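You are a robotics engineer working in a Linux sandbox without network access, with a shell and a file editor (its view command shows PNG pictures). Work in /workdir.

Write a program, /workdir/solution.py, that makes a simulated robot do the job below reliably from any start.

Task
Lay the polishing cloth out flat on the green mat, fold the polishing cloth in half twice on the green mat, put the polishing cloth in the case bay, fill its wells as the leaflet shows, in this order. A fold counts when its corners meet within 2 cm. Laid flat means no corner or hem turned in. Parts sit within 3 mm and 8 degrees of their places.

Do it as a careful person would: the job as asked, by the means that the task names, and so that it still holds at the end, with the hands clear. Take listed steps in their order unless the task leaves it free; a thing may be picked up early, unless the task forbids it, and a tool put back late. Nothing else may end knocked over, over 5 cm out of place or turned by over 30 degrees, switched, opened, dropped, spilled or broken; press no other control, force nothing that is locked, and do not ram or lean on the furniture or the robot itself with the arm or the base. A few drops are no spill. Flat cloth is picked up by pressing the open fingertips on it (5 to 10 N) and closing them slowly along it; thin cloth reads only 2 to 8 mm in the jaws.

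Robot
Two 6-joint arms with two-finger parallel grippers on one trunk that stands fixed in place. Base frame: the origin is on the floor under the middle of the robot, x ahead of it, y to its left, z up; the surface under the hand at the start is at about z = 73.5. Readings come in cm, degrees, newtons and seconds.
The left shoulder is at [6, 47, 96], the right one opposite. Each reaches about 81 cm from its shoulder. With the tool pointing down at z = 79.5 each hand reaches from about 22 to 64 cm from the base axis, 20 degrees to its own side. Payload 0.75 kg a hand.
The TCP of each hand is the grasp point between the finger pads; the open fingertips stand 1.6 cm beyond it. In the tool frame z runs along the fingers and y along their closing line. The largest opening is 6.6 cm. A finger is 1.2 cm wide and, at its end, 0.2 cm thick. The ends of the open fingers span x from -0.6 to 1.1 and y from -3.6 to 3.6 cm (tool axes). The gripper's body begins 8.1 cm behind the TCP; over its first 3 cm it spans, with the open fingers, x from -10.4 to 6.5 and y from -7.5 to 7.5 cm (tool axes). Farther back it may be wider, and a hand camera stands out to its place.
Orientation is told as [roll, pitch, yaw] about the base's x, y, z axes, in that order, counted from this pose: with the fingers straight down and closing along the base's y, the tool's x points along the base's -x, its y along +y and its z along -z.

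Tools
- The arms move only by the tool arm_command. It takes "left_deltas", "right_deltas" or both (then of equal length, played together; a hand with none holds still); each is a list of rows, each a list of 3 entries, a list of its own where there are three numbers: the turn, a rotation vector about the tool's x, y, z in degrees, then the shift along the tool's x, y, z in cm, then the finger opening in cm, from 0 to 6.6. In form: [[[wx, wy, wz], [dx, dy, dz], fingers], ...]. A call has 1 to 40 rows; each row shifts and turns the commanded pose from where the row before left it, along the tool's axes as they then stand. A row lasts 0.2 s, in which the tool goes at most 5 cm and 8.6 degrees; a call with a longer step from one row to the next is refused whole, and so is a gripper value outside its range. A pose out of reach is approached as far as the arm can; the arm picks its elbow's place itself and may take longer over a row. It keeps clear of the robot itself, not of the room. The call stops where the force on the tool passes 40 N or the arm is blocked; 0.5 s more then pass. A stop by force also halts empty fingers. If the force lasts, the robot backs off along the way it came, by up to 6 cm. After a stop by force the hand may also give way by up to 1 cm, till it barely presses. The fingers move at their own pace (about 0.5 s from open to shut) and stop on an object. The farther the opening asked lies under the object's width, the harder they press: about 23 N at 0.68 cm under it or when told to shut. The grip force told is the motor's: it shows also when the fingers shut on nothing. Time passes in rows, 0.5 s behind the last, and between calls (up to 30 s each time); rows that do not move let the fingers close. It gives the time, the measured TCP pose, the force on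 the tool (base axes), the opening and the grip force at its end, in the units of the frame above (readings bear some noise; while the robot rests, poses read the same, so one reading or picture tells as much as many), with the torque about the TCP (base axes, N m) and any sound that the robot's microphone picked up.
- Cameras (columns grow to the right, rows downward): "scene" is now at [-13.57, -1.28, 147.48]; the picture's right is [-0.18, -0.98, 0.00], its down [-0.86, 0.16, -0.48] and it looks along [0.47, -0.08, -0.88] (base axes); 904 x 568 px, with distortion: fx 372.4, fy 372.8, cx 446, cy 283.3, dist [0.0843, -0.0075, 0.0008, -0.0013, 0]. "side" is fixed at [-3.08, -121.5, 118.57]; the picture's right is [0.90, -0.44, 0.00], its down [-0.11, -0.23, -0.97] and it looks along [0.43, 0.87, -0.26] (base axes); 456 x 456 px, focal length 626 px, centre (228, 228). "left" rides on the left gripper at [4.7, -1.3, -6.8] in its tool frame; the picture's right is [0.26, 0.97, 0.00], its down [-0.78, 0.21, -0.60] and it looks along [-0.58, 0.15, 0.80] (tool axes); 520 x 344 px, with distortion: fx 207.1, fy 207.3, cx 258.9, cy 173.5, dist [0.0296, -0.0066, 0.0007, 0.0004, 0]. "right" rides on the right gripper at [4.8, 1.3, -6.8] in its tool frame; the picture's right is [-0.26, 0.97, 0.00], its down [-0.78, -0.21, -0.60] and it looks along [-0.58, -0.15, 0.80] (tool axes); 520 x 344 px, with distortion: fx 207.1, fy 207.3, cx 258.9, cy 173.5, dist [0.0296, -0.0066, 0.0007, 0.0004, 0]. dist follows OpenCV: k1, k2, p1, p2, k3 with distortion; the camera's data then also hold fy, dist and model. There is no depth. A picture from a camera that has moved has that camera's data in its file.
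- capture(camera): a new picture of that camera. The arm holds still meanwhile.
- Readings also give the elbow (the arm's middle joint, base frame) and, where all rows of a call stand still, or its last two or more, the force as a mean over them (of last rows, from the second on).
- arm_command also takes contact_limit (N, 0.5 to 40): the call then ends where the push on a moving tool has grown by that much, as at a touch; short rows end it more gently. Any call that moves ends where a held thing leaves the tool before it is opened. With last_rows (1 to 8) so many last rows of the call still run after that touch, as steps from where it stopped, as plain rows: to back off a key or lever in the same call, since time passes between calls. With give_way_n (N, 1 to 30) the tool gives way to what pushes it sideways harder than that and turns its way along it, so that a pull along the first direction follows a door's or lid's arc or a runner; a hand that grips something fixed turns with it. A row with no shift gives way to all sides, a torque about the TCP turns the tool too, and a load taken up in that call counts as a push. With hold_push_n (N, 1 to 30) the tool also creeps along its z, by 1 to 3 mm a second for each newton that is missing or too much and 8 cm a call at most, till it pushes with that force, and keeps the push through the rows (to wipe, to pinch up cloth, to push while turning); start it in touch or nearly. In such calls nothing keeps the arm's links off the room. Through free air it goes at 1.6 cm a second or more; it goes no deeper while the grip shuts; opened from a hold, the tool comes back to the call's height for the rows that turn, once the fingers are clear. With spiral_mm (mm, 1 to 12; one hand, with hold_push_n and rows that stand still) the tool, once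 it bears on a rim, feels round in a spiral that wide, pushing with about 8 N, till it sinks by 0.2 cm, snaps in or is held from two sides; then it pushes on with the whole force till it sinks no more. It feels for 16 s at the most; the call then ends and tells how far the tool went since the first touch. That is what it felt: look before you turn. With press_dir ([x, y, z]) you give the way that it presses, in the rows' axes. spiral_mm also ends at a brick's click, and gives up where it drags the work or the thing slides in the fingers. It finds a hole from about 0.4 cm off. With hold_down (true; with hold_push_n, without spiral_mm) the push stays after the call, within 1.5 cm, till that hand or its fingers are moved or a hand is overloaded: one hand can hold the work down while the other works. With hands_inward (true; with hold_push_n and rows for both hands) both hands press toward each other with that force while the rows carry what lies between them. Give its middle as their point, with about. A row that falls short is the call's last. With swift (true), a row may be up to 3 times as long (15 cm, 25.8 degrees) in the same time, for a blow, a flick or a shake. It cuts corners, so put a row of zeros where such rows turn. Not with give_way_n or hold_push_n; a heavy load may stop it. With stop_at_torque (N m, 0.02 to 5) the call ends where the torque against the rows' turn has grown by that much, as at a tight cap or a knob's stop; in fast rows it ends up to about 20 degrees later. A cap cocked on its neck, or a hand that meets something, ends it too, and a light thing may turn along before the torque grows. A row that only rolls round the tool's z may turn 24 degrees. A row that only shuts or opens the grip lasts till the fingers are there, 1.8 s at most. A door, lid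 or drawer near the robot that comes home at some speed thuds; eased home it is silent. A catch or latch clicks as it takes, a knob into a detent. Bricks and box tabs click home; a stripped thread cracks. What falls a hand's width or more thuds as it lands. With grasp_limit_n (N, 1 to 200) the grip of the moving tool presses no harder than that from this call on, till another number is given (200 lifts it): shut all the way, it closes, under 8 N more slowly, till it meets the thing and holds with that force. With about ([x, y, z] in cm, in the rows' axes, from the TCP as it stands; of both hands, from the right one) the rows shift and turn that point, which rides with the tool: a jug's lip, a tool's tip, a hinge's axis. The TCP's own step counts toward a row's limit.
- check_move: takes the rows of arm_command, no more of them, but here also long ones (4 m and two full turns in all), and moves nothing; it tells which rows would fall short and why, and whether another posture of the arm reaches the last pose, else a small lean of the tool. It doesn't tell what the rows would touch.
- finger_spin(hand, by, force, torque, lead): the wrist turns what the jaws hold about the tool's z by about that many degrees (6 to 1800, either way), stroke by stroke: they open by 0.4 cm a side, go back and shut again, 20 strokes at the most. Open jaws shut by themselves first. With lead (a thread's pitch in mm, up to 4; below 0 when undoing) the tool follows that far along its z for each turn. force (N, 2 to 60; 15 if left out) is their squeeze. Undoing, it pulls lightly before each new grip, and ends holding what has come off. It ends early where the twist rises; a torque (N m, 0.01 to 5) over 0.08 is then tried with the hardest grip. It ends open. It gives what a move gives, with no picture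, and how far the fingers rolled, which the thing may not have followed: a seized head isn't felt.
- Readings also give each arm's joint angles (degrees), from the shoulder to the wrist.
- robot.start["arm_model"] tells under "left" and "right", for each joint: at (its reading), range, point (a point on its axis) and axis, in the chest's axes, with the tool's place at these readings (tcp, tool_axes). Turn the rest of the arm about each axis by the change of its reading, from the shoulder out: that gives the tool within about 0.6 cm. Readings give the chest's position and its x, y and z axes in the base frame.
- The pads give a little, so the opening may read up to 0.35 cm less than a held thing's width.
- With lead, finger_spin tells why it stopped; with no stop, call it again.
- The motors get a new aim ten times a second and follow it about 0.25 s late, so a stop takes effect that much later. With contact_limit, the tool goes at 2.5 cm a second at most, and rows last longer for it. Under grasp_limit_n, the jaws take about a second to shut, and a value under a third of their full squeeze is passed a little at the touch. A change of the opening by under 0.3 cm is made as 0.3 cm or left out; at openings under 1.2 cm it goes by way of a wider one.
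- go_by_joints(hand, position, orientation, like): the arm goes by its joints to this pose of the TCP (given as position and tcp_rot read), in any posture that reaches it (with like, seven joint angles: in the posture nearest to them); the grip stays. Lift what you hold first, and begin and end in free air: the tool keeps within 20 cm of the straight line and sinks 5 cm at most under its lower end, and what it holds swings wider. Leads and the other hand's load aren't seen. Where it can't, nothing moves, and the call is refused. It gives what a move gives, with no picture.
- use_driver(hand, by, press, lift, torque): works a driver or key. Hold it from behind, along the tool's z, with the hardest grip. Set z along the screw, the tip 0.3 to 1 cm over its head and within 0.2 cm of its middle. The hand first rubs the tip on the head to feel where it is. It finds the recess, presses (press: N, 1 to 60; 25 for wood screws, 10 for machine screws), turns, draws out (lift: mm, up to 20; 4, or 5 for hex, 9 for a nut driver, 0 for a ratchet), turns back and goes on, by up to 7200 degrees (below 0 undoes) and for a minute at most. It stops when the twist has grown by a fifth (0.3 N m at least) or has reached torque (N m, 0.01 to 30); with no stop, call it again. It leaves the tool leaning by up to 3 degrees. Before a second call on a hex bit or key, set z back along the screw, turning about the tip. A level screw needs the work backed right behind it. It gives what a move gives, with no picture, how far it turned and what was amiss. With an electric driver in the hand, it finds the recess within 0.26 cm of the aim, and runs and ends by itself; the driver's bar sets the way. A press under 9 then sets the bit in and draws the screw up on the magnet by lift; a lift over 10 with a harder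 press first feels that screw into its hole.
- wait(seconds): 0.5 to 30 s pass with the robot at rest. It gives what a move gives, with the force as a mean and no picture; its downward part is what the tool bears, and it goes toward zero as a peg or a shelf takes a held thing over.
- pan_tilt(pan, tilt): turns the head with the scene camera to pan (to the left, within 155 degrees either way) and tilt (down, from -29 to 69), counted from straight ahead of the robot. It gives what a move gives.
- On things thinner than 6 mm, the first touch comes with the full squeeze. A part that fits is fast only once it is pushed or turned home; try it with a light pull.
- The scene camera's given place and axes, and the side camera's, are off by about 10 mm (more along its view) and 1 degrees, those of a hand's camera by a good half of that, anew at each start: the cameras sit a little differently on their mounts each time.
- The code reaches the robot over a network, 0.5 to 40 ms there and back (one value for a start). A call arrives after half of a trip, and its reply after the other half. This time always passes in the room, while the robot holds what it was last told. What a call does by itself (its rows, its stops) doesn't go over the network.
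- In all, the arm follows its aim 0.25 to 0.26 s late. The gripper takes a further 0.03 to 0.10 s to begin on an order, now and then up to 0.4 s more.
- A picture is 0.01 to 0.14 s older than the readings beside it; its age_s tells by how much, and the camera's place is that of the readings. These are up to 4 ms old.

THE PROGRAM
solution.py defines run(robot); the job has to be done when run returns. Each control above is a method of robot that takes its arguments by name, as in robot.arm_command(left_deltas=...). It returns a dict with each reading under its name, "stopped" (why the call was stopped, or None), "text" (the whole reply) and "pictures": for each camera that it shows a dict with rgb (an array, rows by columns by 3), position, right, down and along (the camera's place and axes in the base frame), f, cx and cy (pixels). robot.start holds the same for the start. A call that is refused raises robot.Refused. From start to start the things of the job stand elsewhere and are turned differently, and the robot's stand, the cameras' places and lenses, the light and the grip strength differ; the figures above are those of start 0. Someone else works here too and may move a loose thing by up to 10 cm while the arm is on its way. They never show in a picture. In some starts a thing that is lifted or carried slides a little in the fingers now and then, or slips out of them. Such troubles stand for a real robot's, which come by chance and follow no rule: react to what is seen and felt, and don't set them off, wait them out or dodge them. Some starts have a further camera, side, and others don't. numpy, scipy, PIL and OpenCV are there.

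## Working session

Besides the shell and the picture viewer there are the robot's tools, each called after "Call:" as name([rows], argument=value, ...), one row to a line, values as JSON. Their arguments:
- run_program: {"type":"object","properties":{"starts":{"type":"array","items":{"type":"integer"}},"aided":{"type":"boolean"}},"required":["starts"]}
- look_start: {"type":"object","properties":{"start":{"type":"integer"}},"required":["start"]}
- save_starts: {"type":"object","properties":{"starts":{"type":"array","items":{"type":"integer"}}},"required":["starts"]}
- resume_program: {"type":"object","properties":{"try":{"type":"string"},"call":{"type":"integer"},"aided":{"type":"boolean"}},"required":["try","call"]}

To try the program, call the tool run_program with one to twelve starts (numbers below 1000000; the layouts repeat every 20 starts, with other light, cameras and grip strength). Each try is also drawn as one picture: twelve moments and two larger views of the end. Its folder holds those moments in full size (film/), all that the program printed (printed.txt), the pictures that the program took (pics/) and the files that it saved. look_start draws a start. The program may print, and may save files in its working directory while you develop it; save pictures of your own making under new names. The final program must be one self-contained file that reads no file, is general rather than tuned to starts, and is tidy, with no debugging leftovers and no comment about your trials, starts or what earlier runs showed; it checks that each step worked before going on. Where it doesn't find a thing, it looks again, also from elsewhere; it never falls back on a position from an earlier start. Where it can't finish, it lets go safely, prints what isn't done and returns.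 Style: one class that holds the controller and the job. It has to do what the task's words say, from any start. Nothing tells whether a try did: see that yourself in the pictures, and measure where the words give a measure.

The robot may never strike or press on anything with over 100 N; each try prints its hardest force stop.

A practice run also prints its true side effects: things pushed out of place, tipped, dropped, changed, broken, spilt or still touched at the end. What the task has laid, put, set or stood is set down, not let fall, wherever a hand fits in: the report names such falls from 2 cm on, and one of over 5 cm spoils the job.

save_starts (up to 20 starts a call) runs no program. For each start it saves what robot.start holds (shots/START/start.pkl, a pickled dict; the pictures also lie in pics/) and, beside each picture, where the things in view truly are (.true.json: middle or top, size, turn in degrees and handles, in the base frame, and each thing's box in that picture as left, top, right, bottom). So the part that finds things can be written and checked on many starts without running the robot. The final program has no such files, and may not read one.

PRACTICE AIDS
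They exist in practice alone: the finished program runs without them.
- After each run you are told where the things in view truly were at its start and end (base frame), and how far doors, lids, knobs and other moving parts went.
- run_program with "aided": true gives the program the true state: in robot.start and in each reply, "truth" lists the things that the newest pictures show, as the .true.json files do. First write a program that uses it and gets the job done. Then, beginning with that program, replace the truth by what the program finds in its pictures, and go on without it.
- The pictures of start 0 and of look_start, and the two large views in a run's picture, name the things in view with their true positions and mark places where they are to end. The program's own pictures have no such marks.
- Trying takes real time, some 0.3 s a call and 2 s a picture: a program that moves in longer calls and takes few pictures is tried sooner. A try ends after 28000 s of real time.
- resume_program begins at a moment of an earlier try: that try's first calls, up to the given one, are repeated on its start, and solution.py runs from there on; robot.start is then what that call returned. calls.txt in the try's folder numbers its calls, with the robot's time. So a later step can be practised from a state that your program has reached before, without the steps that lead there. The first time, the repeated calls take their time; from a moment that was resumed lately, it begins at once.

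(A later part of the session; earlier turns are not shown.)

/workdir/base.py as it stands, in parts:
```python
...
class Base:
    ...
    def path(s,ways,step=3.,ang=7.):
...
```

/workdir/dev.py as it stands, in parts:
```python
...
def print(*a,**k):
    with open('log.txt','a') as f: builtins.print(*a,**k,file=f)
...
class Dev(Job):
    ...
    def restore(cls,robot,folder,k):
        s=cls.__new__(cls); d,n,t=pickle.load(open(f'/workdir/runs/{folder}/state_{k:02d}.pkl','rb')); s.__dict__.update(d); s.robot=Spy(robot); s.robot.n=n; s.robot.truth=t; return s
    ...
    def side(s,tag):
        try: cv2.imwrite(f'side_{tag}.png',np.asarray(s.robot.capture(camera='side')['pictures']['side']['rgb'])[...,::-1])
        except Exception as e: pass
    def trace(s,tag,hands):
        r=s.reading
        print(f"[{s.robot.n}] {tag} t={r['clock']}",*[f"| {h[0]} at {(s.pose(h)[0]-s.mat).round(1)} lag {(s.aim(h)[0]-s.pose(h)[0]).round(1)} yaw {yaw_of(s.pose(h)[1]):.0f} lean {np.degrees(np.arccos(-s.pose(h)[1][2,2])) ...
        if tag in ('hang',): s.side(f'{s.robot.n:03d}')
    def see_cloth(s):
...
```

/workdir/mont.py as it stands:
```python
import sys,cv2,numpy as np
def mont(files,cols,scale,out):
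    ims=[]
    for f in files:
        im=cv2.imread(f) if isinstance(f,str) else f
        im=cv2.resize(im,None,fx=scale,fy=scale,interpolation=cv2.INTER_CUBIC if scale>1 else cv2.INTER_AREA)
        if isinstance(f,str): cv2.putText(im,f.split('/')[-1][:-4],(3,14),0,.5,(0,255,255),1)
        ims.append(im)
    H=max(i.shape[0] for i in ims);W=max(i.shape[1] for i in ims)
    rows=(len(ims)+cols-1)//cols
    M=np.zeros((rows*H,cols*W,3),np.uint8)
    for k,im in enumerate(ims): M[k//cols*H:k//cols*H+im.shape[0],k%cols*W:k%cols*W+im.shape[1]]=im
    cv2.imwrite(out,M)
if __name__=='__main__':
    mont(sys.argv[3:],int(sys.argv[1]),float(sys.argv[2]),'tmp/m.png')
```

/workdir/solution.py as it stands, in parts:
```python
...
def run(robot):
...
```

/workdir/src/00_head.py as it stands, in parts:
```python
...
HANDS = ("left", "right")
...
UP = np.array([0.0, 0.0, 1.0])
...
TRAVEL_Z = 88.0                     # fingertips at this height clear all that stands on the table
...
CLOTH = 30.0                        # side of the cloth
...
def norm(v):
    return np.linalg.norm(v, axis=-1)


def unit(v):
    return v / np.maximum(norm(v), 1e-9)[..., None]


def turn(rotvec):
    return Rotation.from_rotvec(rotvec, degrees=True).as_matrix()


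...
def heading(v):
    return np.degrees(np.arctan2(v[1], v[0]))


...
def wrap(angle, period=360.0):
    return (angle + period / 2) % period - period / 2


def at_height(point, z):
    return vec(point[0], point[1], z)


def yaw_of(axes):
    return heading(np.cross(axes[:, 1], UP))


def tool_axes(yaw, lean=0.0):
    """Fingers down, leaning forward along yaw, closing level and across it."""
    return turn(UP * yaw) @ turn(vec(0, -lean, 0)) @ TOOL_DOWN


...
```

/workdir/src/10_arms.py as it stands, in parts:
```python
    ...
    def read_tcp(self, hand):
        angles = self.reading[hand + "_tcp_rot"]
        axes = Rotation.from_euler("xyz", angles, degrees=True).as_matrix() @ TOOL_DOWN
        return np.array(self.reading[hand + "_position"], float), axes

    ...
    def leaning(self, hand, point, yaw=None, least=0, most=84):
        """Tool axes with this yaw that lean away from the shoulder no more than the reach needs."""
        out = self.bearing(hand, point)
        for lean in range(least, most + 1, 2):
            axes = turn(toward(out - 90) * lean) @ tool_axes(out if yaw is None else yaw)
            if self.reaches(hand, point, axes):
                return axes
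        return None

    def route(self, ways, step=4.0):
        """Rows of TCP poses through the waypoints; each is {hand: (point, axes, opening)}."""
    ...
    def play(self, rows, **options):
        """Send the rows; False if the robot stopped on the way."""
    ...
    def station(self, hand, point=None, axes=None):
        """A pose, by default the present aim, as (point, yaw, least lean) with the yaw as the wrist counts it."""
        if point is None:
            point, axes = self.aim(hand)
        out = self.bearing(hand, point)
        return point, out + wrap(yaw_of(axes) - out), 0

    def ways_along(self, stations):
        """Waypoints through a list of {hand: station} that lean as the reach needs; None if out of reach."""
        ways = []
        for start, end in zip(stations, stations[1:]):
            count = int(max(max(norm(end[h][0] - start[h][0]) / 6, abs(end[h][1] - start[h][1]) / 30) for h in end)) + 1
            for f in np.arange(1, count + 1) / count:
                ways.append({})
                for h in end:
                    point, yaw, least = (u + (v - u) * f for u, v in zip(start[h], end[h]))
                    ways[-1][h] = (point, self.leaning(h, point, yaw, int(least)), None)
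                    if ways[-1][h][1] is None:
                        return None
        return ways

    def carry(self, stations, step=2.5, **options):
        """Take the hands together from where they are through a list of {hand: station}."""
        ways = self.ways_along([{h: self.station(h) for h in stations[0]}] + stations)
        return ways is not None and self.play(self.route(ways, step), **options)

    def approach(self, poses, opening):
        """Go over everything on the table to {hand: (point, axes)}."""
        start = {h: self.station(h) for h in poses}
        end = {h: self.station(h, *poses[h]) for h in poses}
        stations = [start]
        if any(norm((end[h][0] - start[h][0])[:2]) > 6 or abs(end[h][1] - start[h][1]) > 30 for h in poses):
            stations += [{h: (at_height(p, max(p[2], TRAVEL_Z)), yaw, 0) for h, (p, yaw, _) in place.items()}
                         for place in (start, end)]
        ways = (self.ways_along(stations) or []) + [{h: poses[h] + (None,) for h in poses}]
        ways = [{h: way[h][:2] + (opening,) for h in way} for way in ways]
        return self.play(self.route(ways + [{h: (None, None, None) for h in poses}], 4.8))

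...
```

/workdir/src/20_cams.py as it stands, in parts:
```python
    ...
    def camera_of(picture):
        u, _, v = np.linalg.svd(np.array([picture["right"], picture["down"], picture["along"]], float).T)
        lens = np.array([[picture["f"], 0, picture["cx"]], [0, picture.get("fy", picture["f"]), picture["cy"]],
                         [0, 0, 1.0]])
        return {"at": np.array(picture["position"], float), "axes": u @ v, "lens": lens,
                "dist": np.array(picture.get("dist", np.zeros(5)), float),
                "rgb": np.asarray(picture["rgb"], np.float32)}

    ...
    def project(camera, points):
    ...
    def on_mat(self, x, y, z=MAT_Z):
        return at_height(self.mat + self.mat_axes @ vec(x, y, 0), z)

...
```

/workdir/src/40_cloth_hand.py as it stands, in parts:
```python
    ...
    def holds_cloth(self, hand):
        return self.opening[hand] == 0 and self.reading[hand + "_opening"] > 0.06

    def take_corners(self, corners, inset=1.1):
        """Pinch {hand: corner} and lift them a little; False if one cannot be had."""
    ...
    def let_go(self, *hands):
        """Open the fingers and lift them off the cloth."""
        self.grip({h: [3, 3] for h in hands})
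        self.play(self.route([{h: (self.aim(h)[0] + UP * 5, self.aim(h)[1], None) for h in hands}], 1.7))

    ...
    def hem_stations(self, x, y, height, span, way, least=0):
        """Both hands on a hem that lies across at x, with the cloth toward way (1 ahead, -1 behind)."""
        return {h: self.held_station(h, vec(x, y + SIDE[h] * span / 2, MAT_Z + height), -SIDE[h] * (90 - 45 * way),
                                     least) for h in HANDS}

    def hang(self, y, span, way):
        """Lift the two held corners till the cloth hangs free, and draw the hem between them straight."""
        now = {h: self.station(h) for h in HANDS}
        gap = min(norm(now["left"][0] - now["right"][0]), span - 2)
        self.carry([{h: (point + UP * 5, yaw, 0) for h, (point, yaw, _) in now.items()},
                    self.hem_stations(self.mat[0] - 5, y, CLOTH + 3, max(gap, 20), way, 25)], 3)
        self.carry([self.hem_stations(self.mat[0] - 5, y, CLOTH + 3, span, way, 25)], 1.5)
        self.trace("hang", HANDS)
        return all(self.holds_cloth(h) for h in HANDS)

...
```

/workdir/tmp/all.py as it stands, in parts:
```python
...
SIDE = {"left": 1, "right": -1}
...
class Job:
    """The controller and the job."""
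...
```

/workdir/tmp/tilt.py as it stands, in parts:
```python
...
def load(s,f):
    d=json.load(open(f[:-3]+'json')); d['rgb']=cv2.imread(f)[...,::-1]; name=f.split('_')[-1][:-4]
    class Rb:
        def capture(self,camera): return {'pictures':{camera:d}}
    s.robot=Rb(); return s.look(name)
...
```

```bash
cd /workdir && tail -n +4 runs/013_start0/log.txt | cut -c1-250; grep -h "hang\|laid" runs/013_start7/log.txt | cut -c1-250; cat > tm.py <<'E'
# python3 tm.py cols scale run[:k,k..] ... -> top views cropped round the mat
import sys,glob,cv2
from mont import mont
ims=[]
for a in sys.argv[3:]:
    r,*k=a.split(':'); f=sorted(glob.glob(f'runs/{r}/top_*.png'))
    if k: f=[f[int(i)] for i in k[0].split(',') if -len(f)<=int(i)<len(f)]
    for x in f:
        im=cv2.imread(x)[15:385,90:560].copy(); cv2.putText(im,r.split('start')[1]+' '+x[-6:-4],(3,16),0,.6,(0,255,255),2); ims.append(im)
mont(ims,int(sys.argv[1]),float(sys.argv[2]),'tmp/m.png')
E
python3 tm.py 3 1 013_start{0,2,7}:1,2,3
```

```text
[17] SNAP 0 see t=27.6 [[4.9, 39.3, -1.7], [-2.5, 33.7, -0.1], [-8.5, 24.1, -0.1], [11.6, 29.6, -0.1]] top 78.7 open 0.27
    area 231 | [-8.6 24. ] y11 a85 b0.2 r6,10 d0.2 | [11.2 29.6] y-170 a107 b0.2 r4,7 d1.4 | [-1.7 41.5] y-60 a105 b0.4 r6,5 d1.5 | [-4.1 21.3] y86 a127 b0.2 r4,6 d2.3
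[30] pinch t=41.4 | l at [-8.2 24.5  1. ] lag [ 0.4 -0.   0.8] yaw 14 lean 1 F [2.1, 0.3, -5.5] op 0.22 gf 22.6
[31] dragged t=45.0 | l at [-14.1 -11.2   0.5] lag [-0.2 -0.3 -0.2] yaw 79 lean 3 F [-10.3, 16.8, 3.1] op 0.21 gf 23.5
[35] SNAP 1 see t=52.5 [[-5.5, 22.9, 0.5], [-10.0, 17.8, 0.1], [-15.2, -10.5, 0.5], [5.2, 10.5, 0.1]] top 77.0 open 0.43
    area 360 | [ 5.5 10.6] y-176 a97 b0.4 r22,22 d0.5 | [-11.4  23.7] y-58 a99 b0.5 r8,6 d1.1 | [-6.6 23.1] y-129 a112 b0.1 r6,1 d2.6 | [-14.3 -10.2] y68 a32 b1.2 r11,32 d4.5
[49] pinch t=67.6 | r at [-14.6  -9.7   0.9] lag [0.1 0.2 1.1] yaw 68 lean 1 F [5.7, 10.1, -5.0] op 0.22 gf 22.6 | l at [ 3.5 10.2  0.9] lag [0.5 0.  1.1] yaw 5 lean 2 F [-6.0, 2.6, -3.9] op 0.16 gf 22.7
[51] hang t=71.5 | l at [-5.  11.  32.4] lag [0.1 0.3 0.6] yaw 44 lean 24 F [10.8, -8.3, 4.3] op 0.16 gf 22.9 | r at [ -5.  -15.8  32.1] lag [ 0.1 -0.3  0.9] yaw 136 lean 24 F [11.2, 11.4, 4.8] op 0.21 gf 23.0
[54] laid t=80.5 | l at [10.6 10.8  0.4] lag [ 0.4  0.5 -0.1] yaw 44 lean 15 F [-16.0, 6.9, 4.2] op 0.16 gf 23.0 | r at [ 10.6 -15.9   0.5] lag [ 0.4 -0.3 -0.2] yaw 137 lean 25 F [-14.2, -9.3, 5.3] op 0.21 gf 22.2
[58] SNAP 2 see t=88.6 [[-16.8, 12.8, 0.1], [-16.5, -16.8, 0.3], [11.0, -16.6, 1.2], [12.4, 9.9, 0.8]] top 76.6 open 0.89
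    area 794 | [-16.7  12.8] y-51 a90 b0.3 r21,32 d0.1 | [-16.3 -17.1] y46 a92 b0.3 r31,32 d0.3 | [13.6 10.3] y-144 a80 b0.5 r32,7 d0.8 | [ 12.2 -16.4] y125 a49 b0.3 r18,4 d2.1
[72] pinch t=103.7 | r at [-15.9 -16.1   1.2] lag [0.1 0.1 0.8] yaw 47 lean 1 F [6.1, 8.3, -6.0] op 0.18 gf 23.0 | l at [-16.3  11.7   1.4] lag [ 0.1 -0.3  0.6] yaw -47 lean 1 F [1.7, 0.2, -6.2] op 0.16 gf 22.8
[74] hang t=107.6 | l at [-5.  12.3 32.5] lag [0.1 0.2 0.5] yaw -44 lean 24 F [10.0, -7.8, 4.2] op 0.16 gf 23.0 | r at [ -5.  -15.   32.1] lag [ 0.  -0.4  0.9] yaw 45 lean 24 F [11.2, 12.1, 5.7] op 0.18 gf 23.0
[77] laid t=116.4 | l at [-14.5  12.5   0.1] lag [-0.5  0.   0.2] yaw -45 lean 0 F [8.7, -5.6, -4.4] op 0.14 gf 23.1 | r at [-13.9 -15.8   0.1] lag [-1.1  0.4  0.2] yaw 45 lean 1 F [9.8, 9.0, -0.9] op 0.16 gf 23.2
[81] SNAP 3 see t=123.3 [[-14.5, 13.1, 0.8], [-15.0, -15.6, 0.9], [11.1, -15.5, 0.1], [13.5, 12.5, 0.1]] top 75.8 open 0.92
    area 822 | [14.4 13.1] y-136 a87 b0.4 r31,32 d0.3 | [-13.8  12.7] y-47 a94 b0.1 r30,31 d0.3 | [-14.2 -15.9] y45 a95 b0.3 r31,29 d0.3 | [ 14.5 -16.1] y145 a106 b0.6 r6,5 d1.9
[49] hang t=72.5 | l at [-5.2 17.1 32.5] lag [0.2 0.6 0.5] yaw 44 lean 24 F [9.3, -11.5, 4.3] op 0.2 gf 30.1 | r at [-5.1 -9.  32.3] lag [ 0.1 -0.7  0.7] yaw 136 lean 24 F [10.5, 11.6, 4.8] op 0.2 gf 31.0
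[52] laid t=81.2 | l at [10.6 17.   0.8] lag [ 0.4  0.7 -0.5] yaw 44 lean 22 F [-6.7, 1.8, 3.1] op 0.17 gf 30.9 | r at [11.2 -9.4  0.8] lag [-0.2 -0.4 -0.5] yaw 136 lean 22 F [2.1, 2.0, 3.0] op 0.2 gf 31.2
[72] hang t=112.0 | l at [-5.2 14.9 32.5] lag [0.2 0.6 0.5] yaw -45 lean 24 F [10.9, -12.7, 4.7] op 0.2 gf 31.0 | r at [ -5.1 -11.7  32.3] lag [ 0.1 -0.8  0.7] yaw 44 lean 24 F [10.6, 11.2, 4.7] op 0.35 gf 4.9
[75] laid t=120.5 | l at [-15.2  14.8   0.2] lag [0.2 0.6 0.1] yaw -46 lean 1 F [7.7, -12.0, -5.3] op 0.2 gf 30.9 | r at [-14.5 -12.1   0.3] lag [-0.5 -0.4  0. ] yaw 45 lean 0 F [8.8, 8.8, -3.0] op 0.35 gf 5.3
```

View /workdir/tmp/m.png

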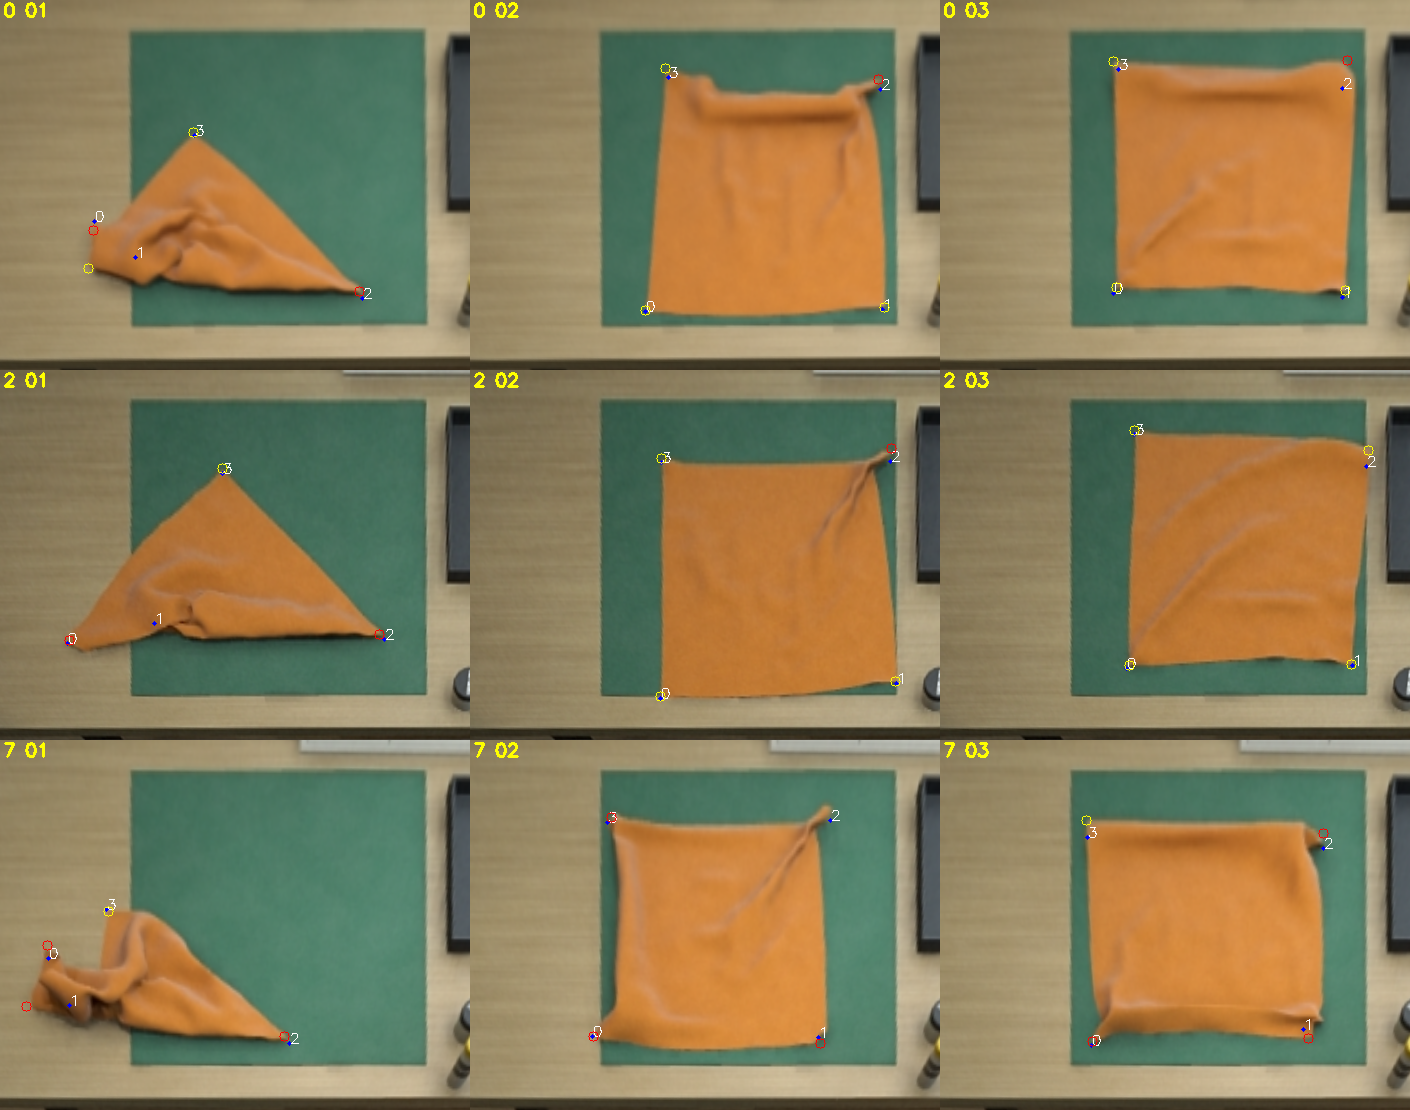

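```bash
cd /workdir && ls runs/013_start*/side_* ; python3 - <<'E'
import glob,cv2
from mont import mont
f=sorted(glob.glob('runs/013_start*/side_*'))
mont([cv2.imread(x)[90:330,90:330] for x in f],4,1.6,'tmp/m.png')
E
```

```text
runs/013_start0/side_051.png
runs/013_start0/side_074.png
runs/013_start2/side_049.png
runs/013_start2/side_072.png
runs/013_start7/side_049.png
runs/013_start7/side_072.png
```

View /workdir/tmp/m.png

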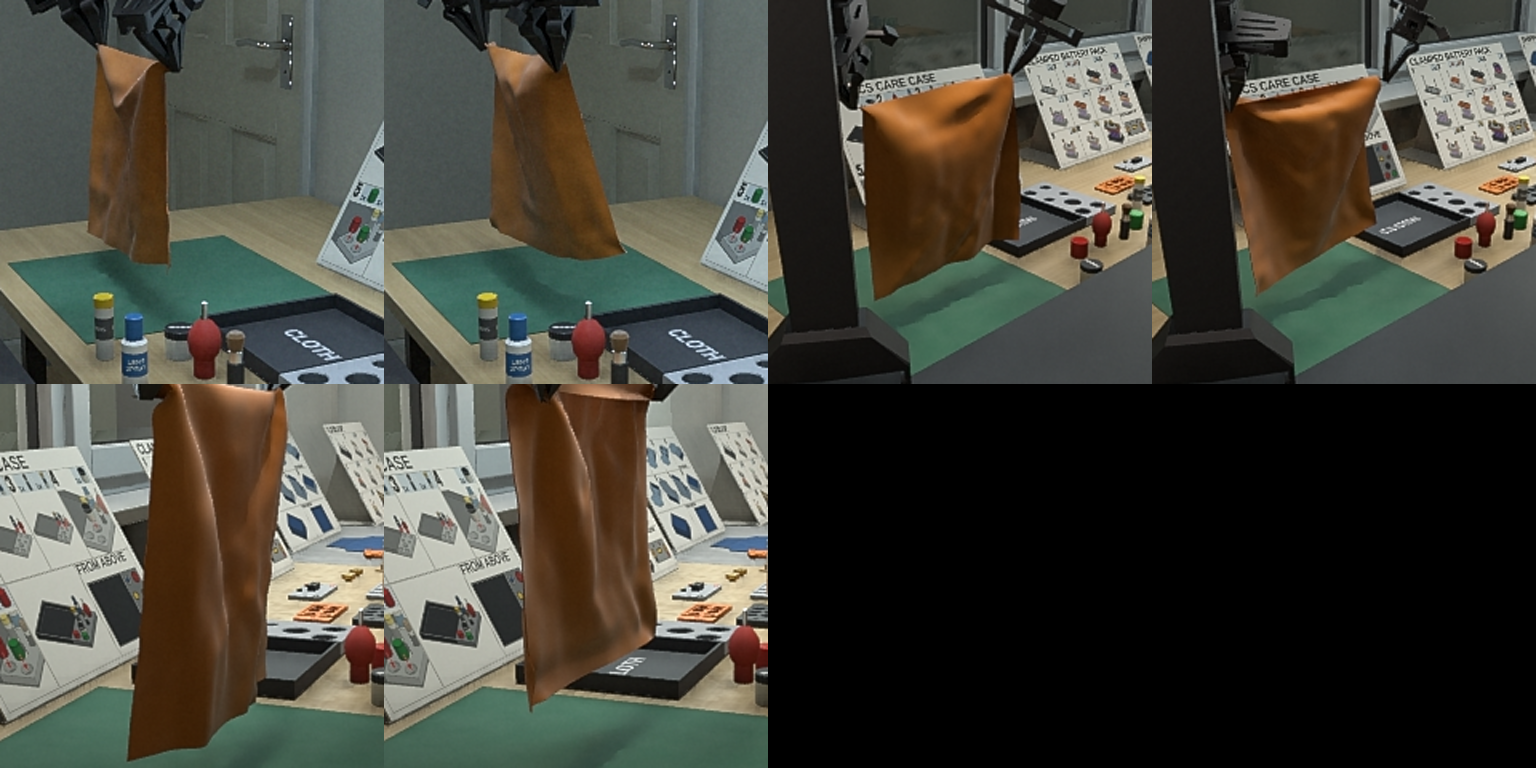

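```bash
cd /workdir && python3 - <<'E'
p='src/10_arms.py'; s=open(p).read()
s=s.replace("def ways_along(self, stations):","def ways_along(self, stations, step=4.6):")
s=s.replace("count = int(max(max(norm(end[h][0] - start[h][0]) / 6, abs(end[h][1] - start[h][1]) / 30) for h in end)) + 1","count = int(max(max(norm(end[h][0] - start[h][0]) / step, abs(end[h][1] - start[h][1]) / 24) for h in end)) + 1")
s=s.replace("""for h in stations[0]}] + stations)
        return ways is not None and self.play(self.route(ways, step), **options)""","""for h in stations[0]}] + stations, step)
        return ways is not None and self.play(self.route(ways, 4.95), **options)""")
s=s.replace('''        return point, out + wrap(yaw_of(axes) - out), 0
''','''        return point, out + wrap(yaw_of(axes) - out), lean_of(axes)
''')
s=s.replace("""            stations += [{h: (at_height(p, max(p[2], TRAVEL_Z)), yaw, 0) for h, (p, yaw, _) in place.items()}""","""            stations += [{h: (at_height(p, max(p[2], TRAVEL_Z)), yaw, lean) for h, (p, yaw, lean) in place.items()}""")
s=s.replace("self.leaning(h, point, yaw, int(least))","self.leaning(h, point, yaw, least)")
s=s.replace("for lean in range(least, most + 1, 2):","for lean in np.arange(least, most + 1, 2):")
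open(p,'w').write(s)
p='src/00_head.py'; s=open(p).read()
s=s.replace('''def tool_axes(''','''def lean_of(axes):
    return np.degrees(np.arccos(np.clip(-axes[2, 2], -1, 1)))


def tool_axes(''')
s=s.replace('''def yaw_of(axes):
    return heading(np.cross(axes[:, 1], UP))''','''def yaw_of(axes):
    """The yaw of a tool once it is stood upright the shortest way."""
    upright = turn(unit(np.cross(axes[:, 2], -UP)) * lean_of(axes)) @ axes
    return heading(-upright[:, 0])''')
open(p,'w').write(s)
p='src/40_cloth_hand.py'; s=open(p).read()
a=s.index('    def hang('); b=s.index('    def trace(')
s=s[:a]+'''    def hang(self, x, y, span, way):
        """Lift the two held corners till the cloth hangs free at x, with the hem between them drawn straight."""
        now = {h: self.station(h) for h in HANDS}
        gap = np.clip(norm(now["left"][0] - now["right"][0]), 20, span - 1)
        self.carry([{h: (point + UP * 4, yaw, lean) for h, (point, yaw, lean) in now.items()},
                    self.hem_stations(x, y, CLOTH - 7, gap, way, 25)], 3.5)
        self.carry([self.hem_stations(x, y, CLOTH + 3, span, way, 25)], 1.4)
        self.trace("hang", HANDS)
        return all(self.holds_cloth(h) for h in HANDS)

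    def lay(self, start, end, y, span, way, run=9, speed=4.6, height=CLOTH + 2.5):
        """Swing the hanging cloth's lower hem out to x = start and draw the rest flat to x = end."""
        while self.ways_along([self.hem_stations(start, y, height, span, way)] * 2) is None:
            start -= 0.5 * way
        lean = max(25, *(lean_of(axes) for _, axes, _ in
                         self.ways_along([self.hem_stations(start, y, height, span, way)] * 2)[0].values()))
        self.carry([self.hem_stations(start - way * run, y, height, span, way, lean)], 1)
        stations = [self.hem_stations(start + (end - start) * part, y, z, span, way, lean * (1 - part))
                    for part, z in ((0, height), (0.8, 6), (0.93, 1.5), (1, 0.3))]
        while len(stations) > 2 and self.ways_along(stations) is None:
            stations.pop()
        self.carry(stations, speed)
        self.trace("laid", HANDS)
        self.let_go(*HANDS)

'''+s[b:]
open(p,'w').write(s)
E
cat > solution.py <<'E'
import sys; sys.path.insert(0,'/workdir')
from dev import *
from dev import print
def near(cs,p): return min(cs,key=lambda k:norm((k['tip']-p)[:2]))
def run(robot):
    s=Dev.restore(robot,'013_start0',3)
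    y=np.clip(3,s.mat[1]-1.5,s.mat[1]+1.5)
    o,cs,A=s.see_cloth()
    for start,run_,speed,span,ht in ((16,9,4.6,28.3,32.5),(16,13.5,4.6,28.8,32.5),(19,0.1,2,28.8,33),(13,9,4.6,28.8,32.5),(16,9,4.6,29.3,31),(16,9,4.6,28.8,34)):
        print('TRY',start,run_,speed,span,ht)
        if not s.take_corners({'right':near(cs,s.on_mat(-15,-15)),'left':near(cs,s.on_mat(-15,15))}): return
        if not s.hang(s.mat[0]+min(start-run_,7),y,span,1): return
        s.lay(s.mat[0]+start,s.mat[0]-14.5,y,span,1,run_,speed,ht)
        o,cs,A=s.see_cloth()
E
```

```text
(no output)
```

Call:
resume_program(try="013_start0", call=81, aided=true)

```text
start 0: the program ran to its end; ended at 311 s after 140 calls; force stops 0; side effects: none; picture: runs/014_start0/film.png
truly, at the start (base frame, cm): polishing cloth middle [51.6, 38.3, 74.9], its own corners [[55.9, 45.3, 72.0], [48.5, 39.7, 73.6], [42.5, 30.1, 73.6], [62.6, 35.6, 73.6]], 27% lying open; green mat top [51.0, 6.0, 73.7], turned -90.0 degrees; case bay top [56.5, -25.0, 73.9], turned -90.0 degrees; lens spray middle [32.7, -27.9, 77.9], turned 76.0 degrees; dust blower middle [41.3, -27.2, 77.9], turned -83.0 degrees; swab tube middle [33.1, -17.2, 77.3], turned -169.0 degrees; dusting brush middle [42.0, -33.4, 77.1], turned -109.0 degrees; grease pot middle [41.3, -20.6, 75.3], turned 159.0 degrees; colour filter middle [36.6, -38.0, 75.1], turned -121.0 degrees; colour filter middle [49.2, -49.6, 75.1], turned 172.0 degrees; optics care case middle [56.5, -30.0, 74.7], turned -90.0 degrees; narrow copper plate middle [37.0, -49.5, 74.9], turned -90.0 degrees; wide copper plate middle [37.0, -54.5, 74.9], turned -90.0 degrees; plate rest middle [37.0, -58.5, 74.1], turned 0.0 degrees; wide copper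 plate middle [37.0, -61.3, 74.9], turned -90.0 degrees; lower cell frame middle [47.0, -60.0, 74.1], turned -90.0 degrees
truly, at the end (base frame, cm): polishing cloth middle [49.0, 3.6, 74.2], its own corners [[35.3, 17.4, 73.8], [35.7, -10.2, 74.4], [62.3, -10.3, 74.1], [61.7, 18.4, 73.8]], 83% lying open; green mat top [51.0, 6.0, 73.7], turned -90.0 degrees; case bay top [56.5, -25.0, 73.9], turned -90.0 degrees; lens spray middle [32.7, -27.9, 77.9], turned 76.0 degrees; dust blower middle [41.3, -27.2, 77.9], turned -83.0 degrees; swab tube middle [33.1, -17.2, 77.3], turned -169.0 degrees; dusting brush middle [42.0, -33.4, 77.1], turned -109.0 degrees; grease pot middle [41.3, -20.6, 75.3], turned 159.0 degrees; colour filter middle [36.6, -38.0, 75.1], turned -121.0 degrees; colour filter middle [49.2, -49.6, 75.1], turned 172.0 degrees; narrow copper plate middle [37.0, -49.5, 74.9], turned -90.0 degrees; wide copper plate middle [37.0, -54.5, 74.9], turned -90.0 degrees; plate rest middle [37.0, -58.5, 74.1], turned 0.0 degrees; wide copper plate middle [37.0, -61.3, 74.9], turned -90.0 degrees; narrow copper plate middle [37.0, -66.7, 74.9], turned -90.0 degrees; lower cell frame middle [47.0, -60.0, 74.1], turned -90.0 degrees
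```

```bash
cd /workdir && grep -v "pinch\|area" runs/014_start0/log.txt | sed 's/yaw [-0-9]* //g; s/ gf [0-9.]*//g' | cut -c1-220; python3 tm.py 3 1 014_start0:1,2,3,4,5,6
```

```text
[83] SNAP 4 see t=124.3 [[-14.5, 13.1, 0.8], [-15.0, -15.6, 0.9], [11.1, -15.5, 0.1], [13.5, 12.5, 0.1]] top 75.8 open 0.92
TRY 16 9 4.6 28.3 32.5
[99] hang t=142.9 | l at [ 6.9 12.4 31.9] lag [0.2 0.2 1.1] lean 26 F [5.1, -4.4, -0.2] op 0.21 | r at [  7.  -15.1  31.3] lag [ 0.1 -0.5  1.7] lean 37 F [15.6, 13.5, 4.6] op 0.16
[102] laid t=147.7 | l at [-14.   12.2   1. ] lag [-0.4  0.5 -0.7] lean 1 F [1.0, -0.9, 2.1] op 0.22 | r at [-14.1 -15.5   0.7] lag [-0.4 -0.1 -0.4] lean 1 F [-0.8, -2.0, 3.1] op 0.16
[106] SNAP 5 see t=153.4 [[-15.6, 12.6, 0.8], [-15.7, -15.3, 0.7], [13.7, -16.2, 0.5], [12.5, 13.6, 0.2]] top 75.5 open 0.94
TRY 16 13.5 4.6 28.8 32.5
[122] hang t=172.2 | l at [ 2.2 12.5 31.8] lag [0.3 0.4 1.2] lean 24 F [-4.5, -0.1, -5.8] op 0.18 | r at [  2.3 -15.2  31.8] lag [ 0.2 -0.6  1.2] lean 30 F [15.9, 14.3, 5.4] op 0.14
[125] laid t=176.9 | l at [-14.   12.1   1. ] lag [-0.5  0.7 -0.7] lean 2 F [3.0, -1.7, 2.3] op 0.16 | r at [-14.3 -15.4   0.8] lag [-0.3 -0.4 -0.5] lean 1 F [-1.0, 0.4, 3.6] op 0.16
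[129] SNAP 6 see t=182.5 [[-14.6, 12.6, 0.1], [-13.5, -14.4, 0.1], [15.1, -15.7, 0.6], [13.5, 14.0, 0.2]] top 75.5 open 0.96
TRY 19 0.1 2 28.8 33
[145] hang t=205.0 | l at [ 6.3 11.4 31.3] lag [0.7 1.6 1.7] lean 25 F [2.6, -3.9, -4.3] op 0.21 | r at [  6.4 -14.2  31.8] lag [ 0.7 -1.6  1.2] lean 38 F [17.0, 16.9, 5.5] op 0.22
[148] laid t=214.0 | l at [-14.7  10.8   1.1] lag [ 0.2  2.1 -0.8] lean 3 F [-0.6, -7.3, 1.8] op 0.21 | r at [-14.9 -14.2   1.1] lag [ 0.4 -1.6 -0.8] lean 2 F [-4.5, 1.0, 1.6] op 0.22
[152] SNAP 7 see t=219.6 [[-15.9, 10.7, 0.1], [-15.2, -15.0, 0.1], [10.4, -15.9, 0.1], [11.5, 11.9, 0.1]] top 76.6 open 0.86
TRY 13 9 4.6 28.8 32.5
[168] hang t=242.2 | l at [ 3.3 11.7 31.4] lag [0.7 1.2 1.6] lean 24 F [-1.2, -3.6, -5.7] op 0.22 | r at [  3.3 -14.4  31.2] lag [ 0.7 -1.4  1.8] lean 31 F [0.3, 3.5, -5.3] op 0.18
[171] laid t=246.7 | l at [-14.2  11.3   1.1] lag [-0.3  1.6 -0.8] lean 3 F [1.5, -6.8, 1.0] op 0.22 | r at [-14.6 -14.5   1.1] lag [ 0.1 -1.3 -0.8] lean 2 F [-0.5, 3.5, 2.4] op 0.18
[175] SNAP 8 see t=252.3 [[-16.9, 10.6, 0.1], [-14.0, -14.2, 0.1], [12.7, -15.6, 0.6], [11.2, 13.5, 0.1]] top 76.6 open 0.87
TRY 16 9 4.6 29.3 31
[191] hang t=271.0 | l at [ 6.4 11.9 31.3] lag [0.6 1.3 1.7] lean 25 F [8.7, -7.8, 0.0] op 0.21 | r at [  6.2 -14.3  31.4] lag [ 0.8 -1.7  1.6] lean 37 F [7.4, 10.9, 0.6] op 0.78
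[194] laid t=276.0 | l at [-14.3  11.4   1.1] lag [-0.2  1.7 -0.8] lean 3 F [1.5, -6.8, 2.1] op 0.21 | r at [-14.7 -14.7   0.9] lag [ 0.2 -1.3 -0.6] lean 1 F [-2.2, 2.5, 2.5] op 0.82
[198] SNAP 9 see t=281.6 [[-16.8, 10.3, 0.2], [-14.2, -15.6, 0.1], [13.5, -15.3, 0.6], [11.7, 14.0, 0.1]] top 76.5 open 0.88
TRY 16 9 4.6 28.8 34
[214] hang t=300.1 | l at [ 6.6 12.  31.2] lag [0.4 0.9 1.8] lean 25 F [-0.6, -2.2, -5.7] op 0.21 | r at [  6.5 -14.4  31.4] lag [ 0.6 -1.4  1.6] lean 37 F [15.9, 16.0, 5.4] op 0.14
[217] laid t=305.0 | l at [-14.1  12.    0.9] lag [-0.4  0.9 -0.6] lean 2 F [1.2, -1.7, 1.4] op 0.19 | r at [-14.5 -15.2   0.6] lag [-0.  -0.6 -0.3] lean 1 F [-2.3, -1.6, 2.9] op 0.14
[221] SNAP 10 see t=310.6 [[-15.7, 11.4, 0.1], [-15.3, -16.2, 0.7], [11.3, -16.3, 0.4], [10.7, 12.4, 0.1]] top 76.6 open 0.83
```

View /workdir/tmp/m.png

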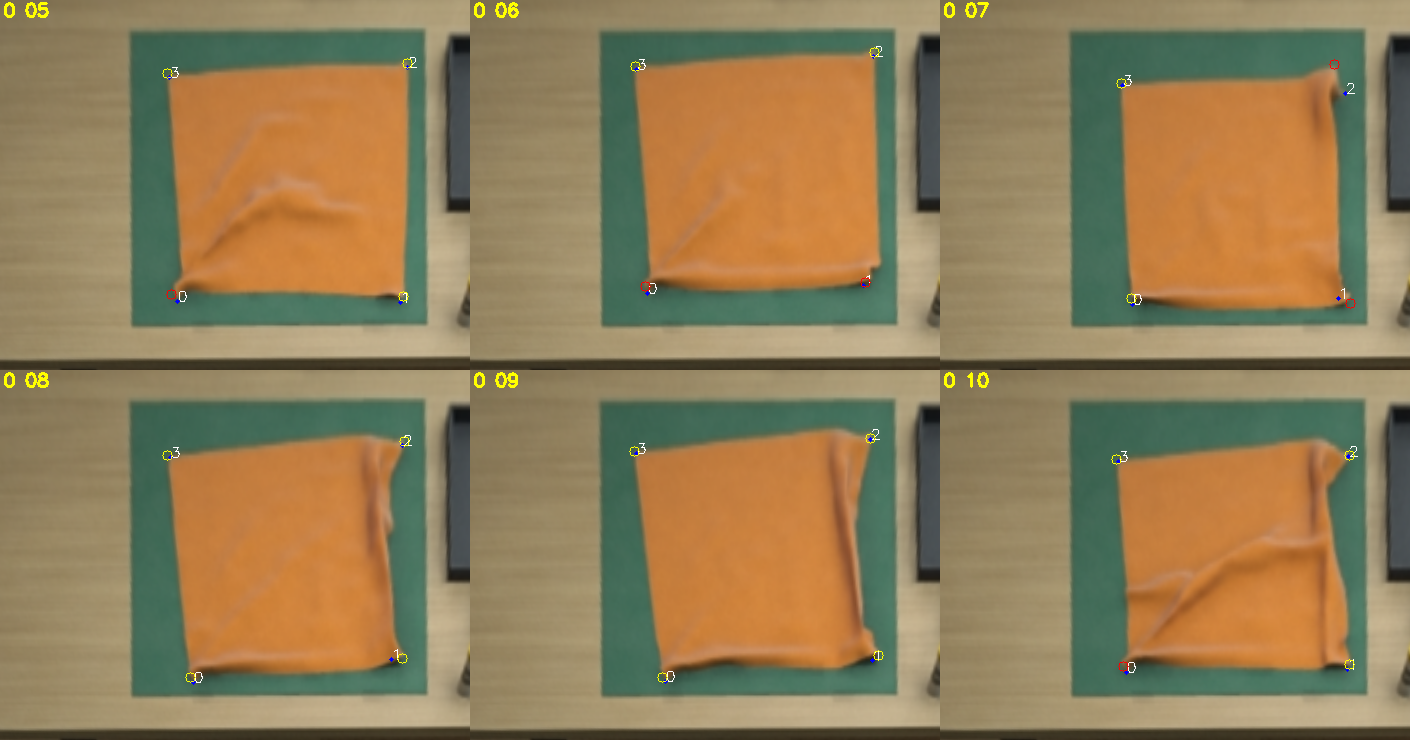

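```bash
cd /workdir && python3 - <<'E'
import sys; sys.path.insert(0,'/workdir')
from dev import *
from mont import mont
ims=[]
for st,name,h in ((0,'scene','right'),(0,'side','right'),(1,'side','right'),(2,'side','left'),(7,'side','left'),(3,'side','right'),(4,'side','right'),(5,'side','right'),(6,'side','left')):
    d=pickle.load(open(f'shots/{st}/start.pkl','rb'))
    if name not in d['pictures']: continue
    class Rb: start=d
    j=Job(Rb); cam=j.camera_of(d['pictures'][name]); p,R=j.read_tcp(h)
    c=j.project(cam,p-R[:,2]*8); sc=norm(j.project(cam,p-R[:,2]*8+cam['axes'][:,0])-c)
    k=12/sc; M=np.array([[k,0,210-k*c[0]],[0,k,190-k*c[1]]])
    im=cv2.warpAffine((255*(cam['rgb']/255)**0.55).astype(np.uint8)[...,::-1],M,(420,380),flags=cv2.INTER_CUBIC)
    P=lambda q:tuple((M@np.r_[j.project(cam,p+R@np.array(q,float)),1]).astype(int).tolist())
    box=[(-10.4,-7.5),(6.5,-7.5),(6.5,7.5),(-10.4,7.5)]
    for z in (-8.1,):
        for a,b in zip(box,box[1:]+box[:1]): cv2.line(im,P(a+(z,)),P(b+(z,)),(0,255,0),1)
    cv2.circle(im,P((0,0,0)),3,(0,0,255),-1); cv2.circle(im,P((4.7,1.3*(-SIDE[h]),-6.8)),3,(255,0,0),-1)
    cv2.putText(im,f'{st} {name} {h}',(3,14),0,.5,(0,255,255)); ims.append(im)
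mont(ims[:8],4,1,'tmp/m.png')
E
```

```text
(no output)
```

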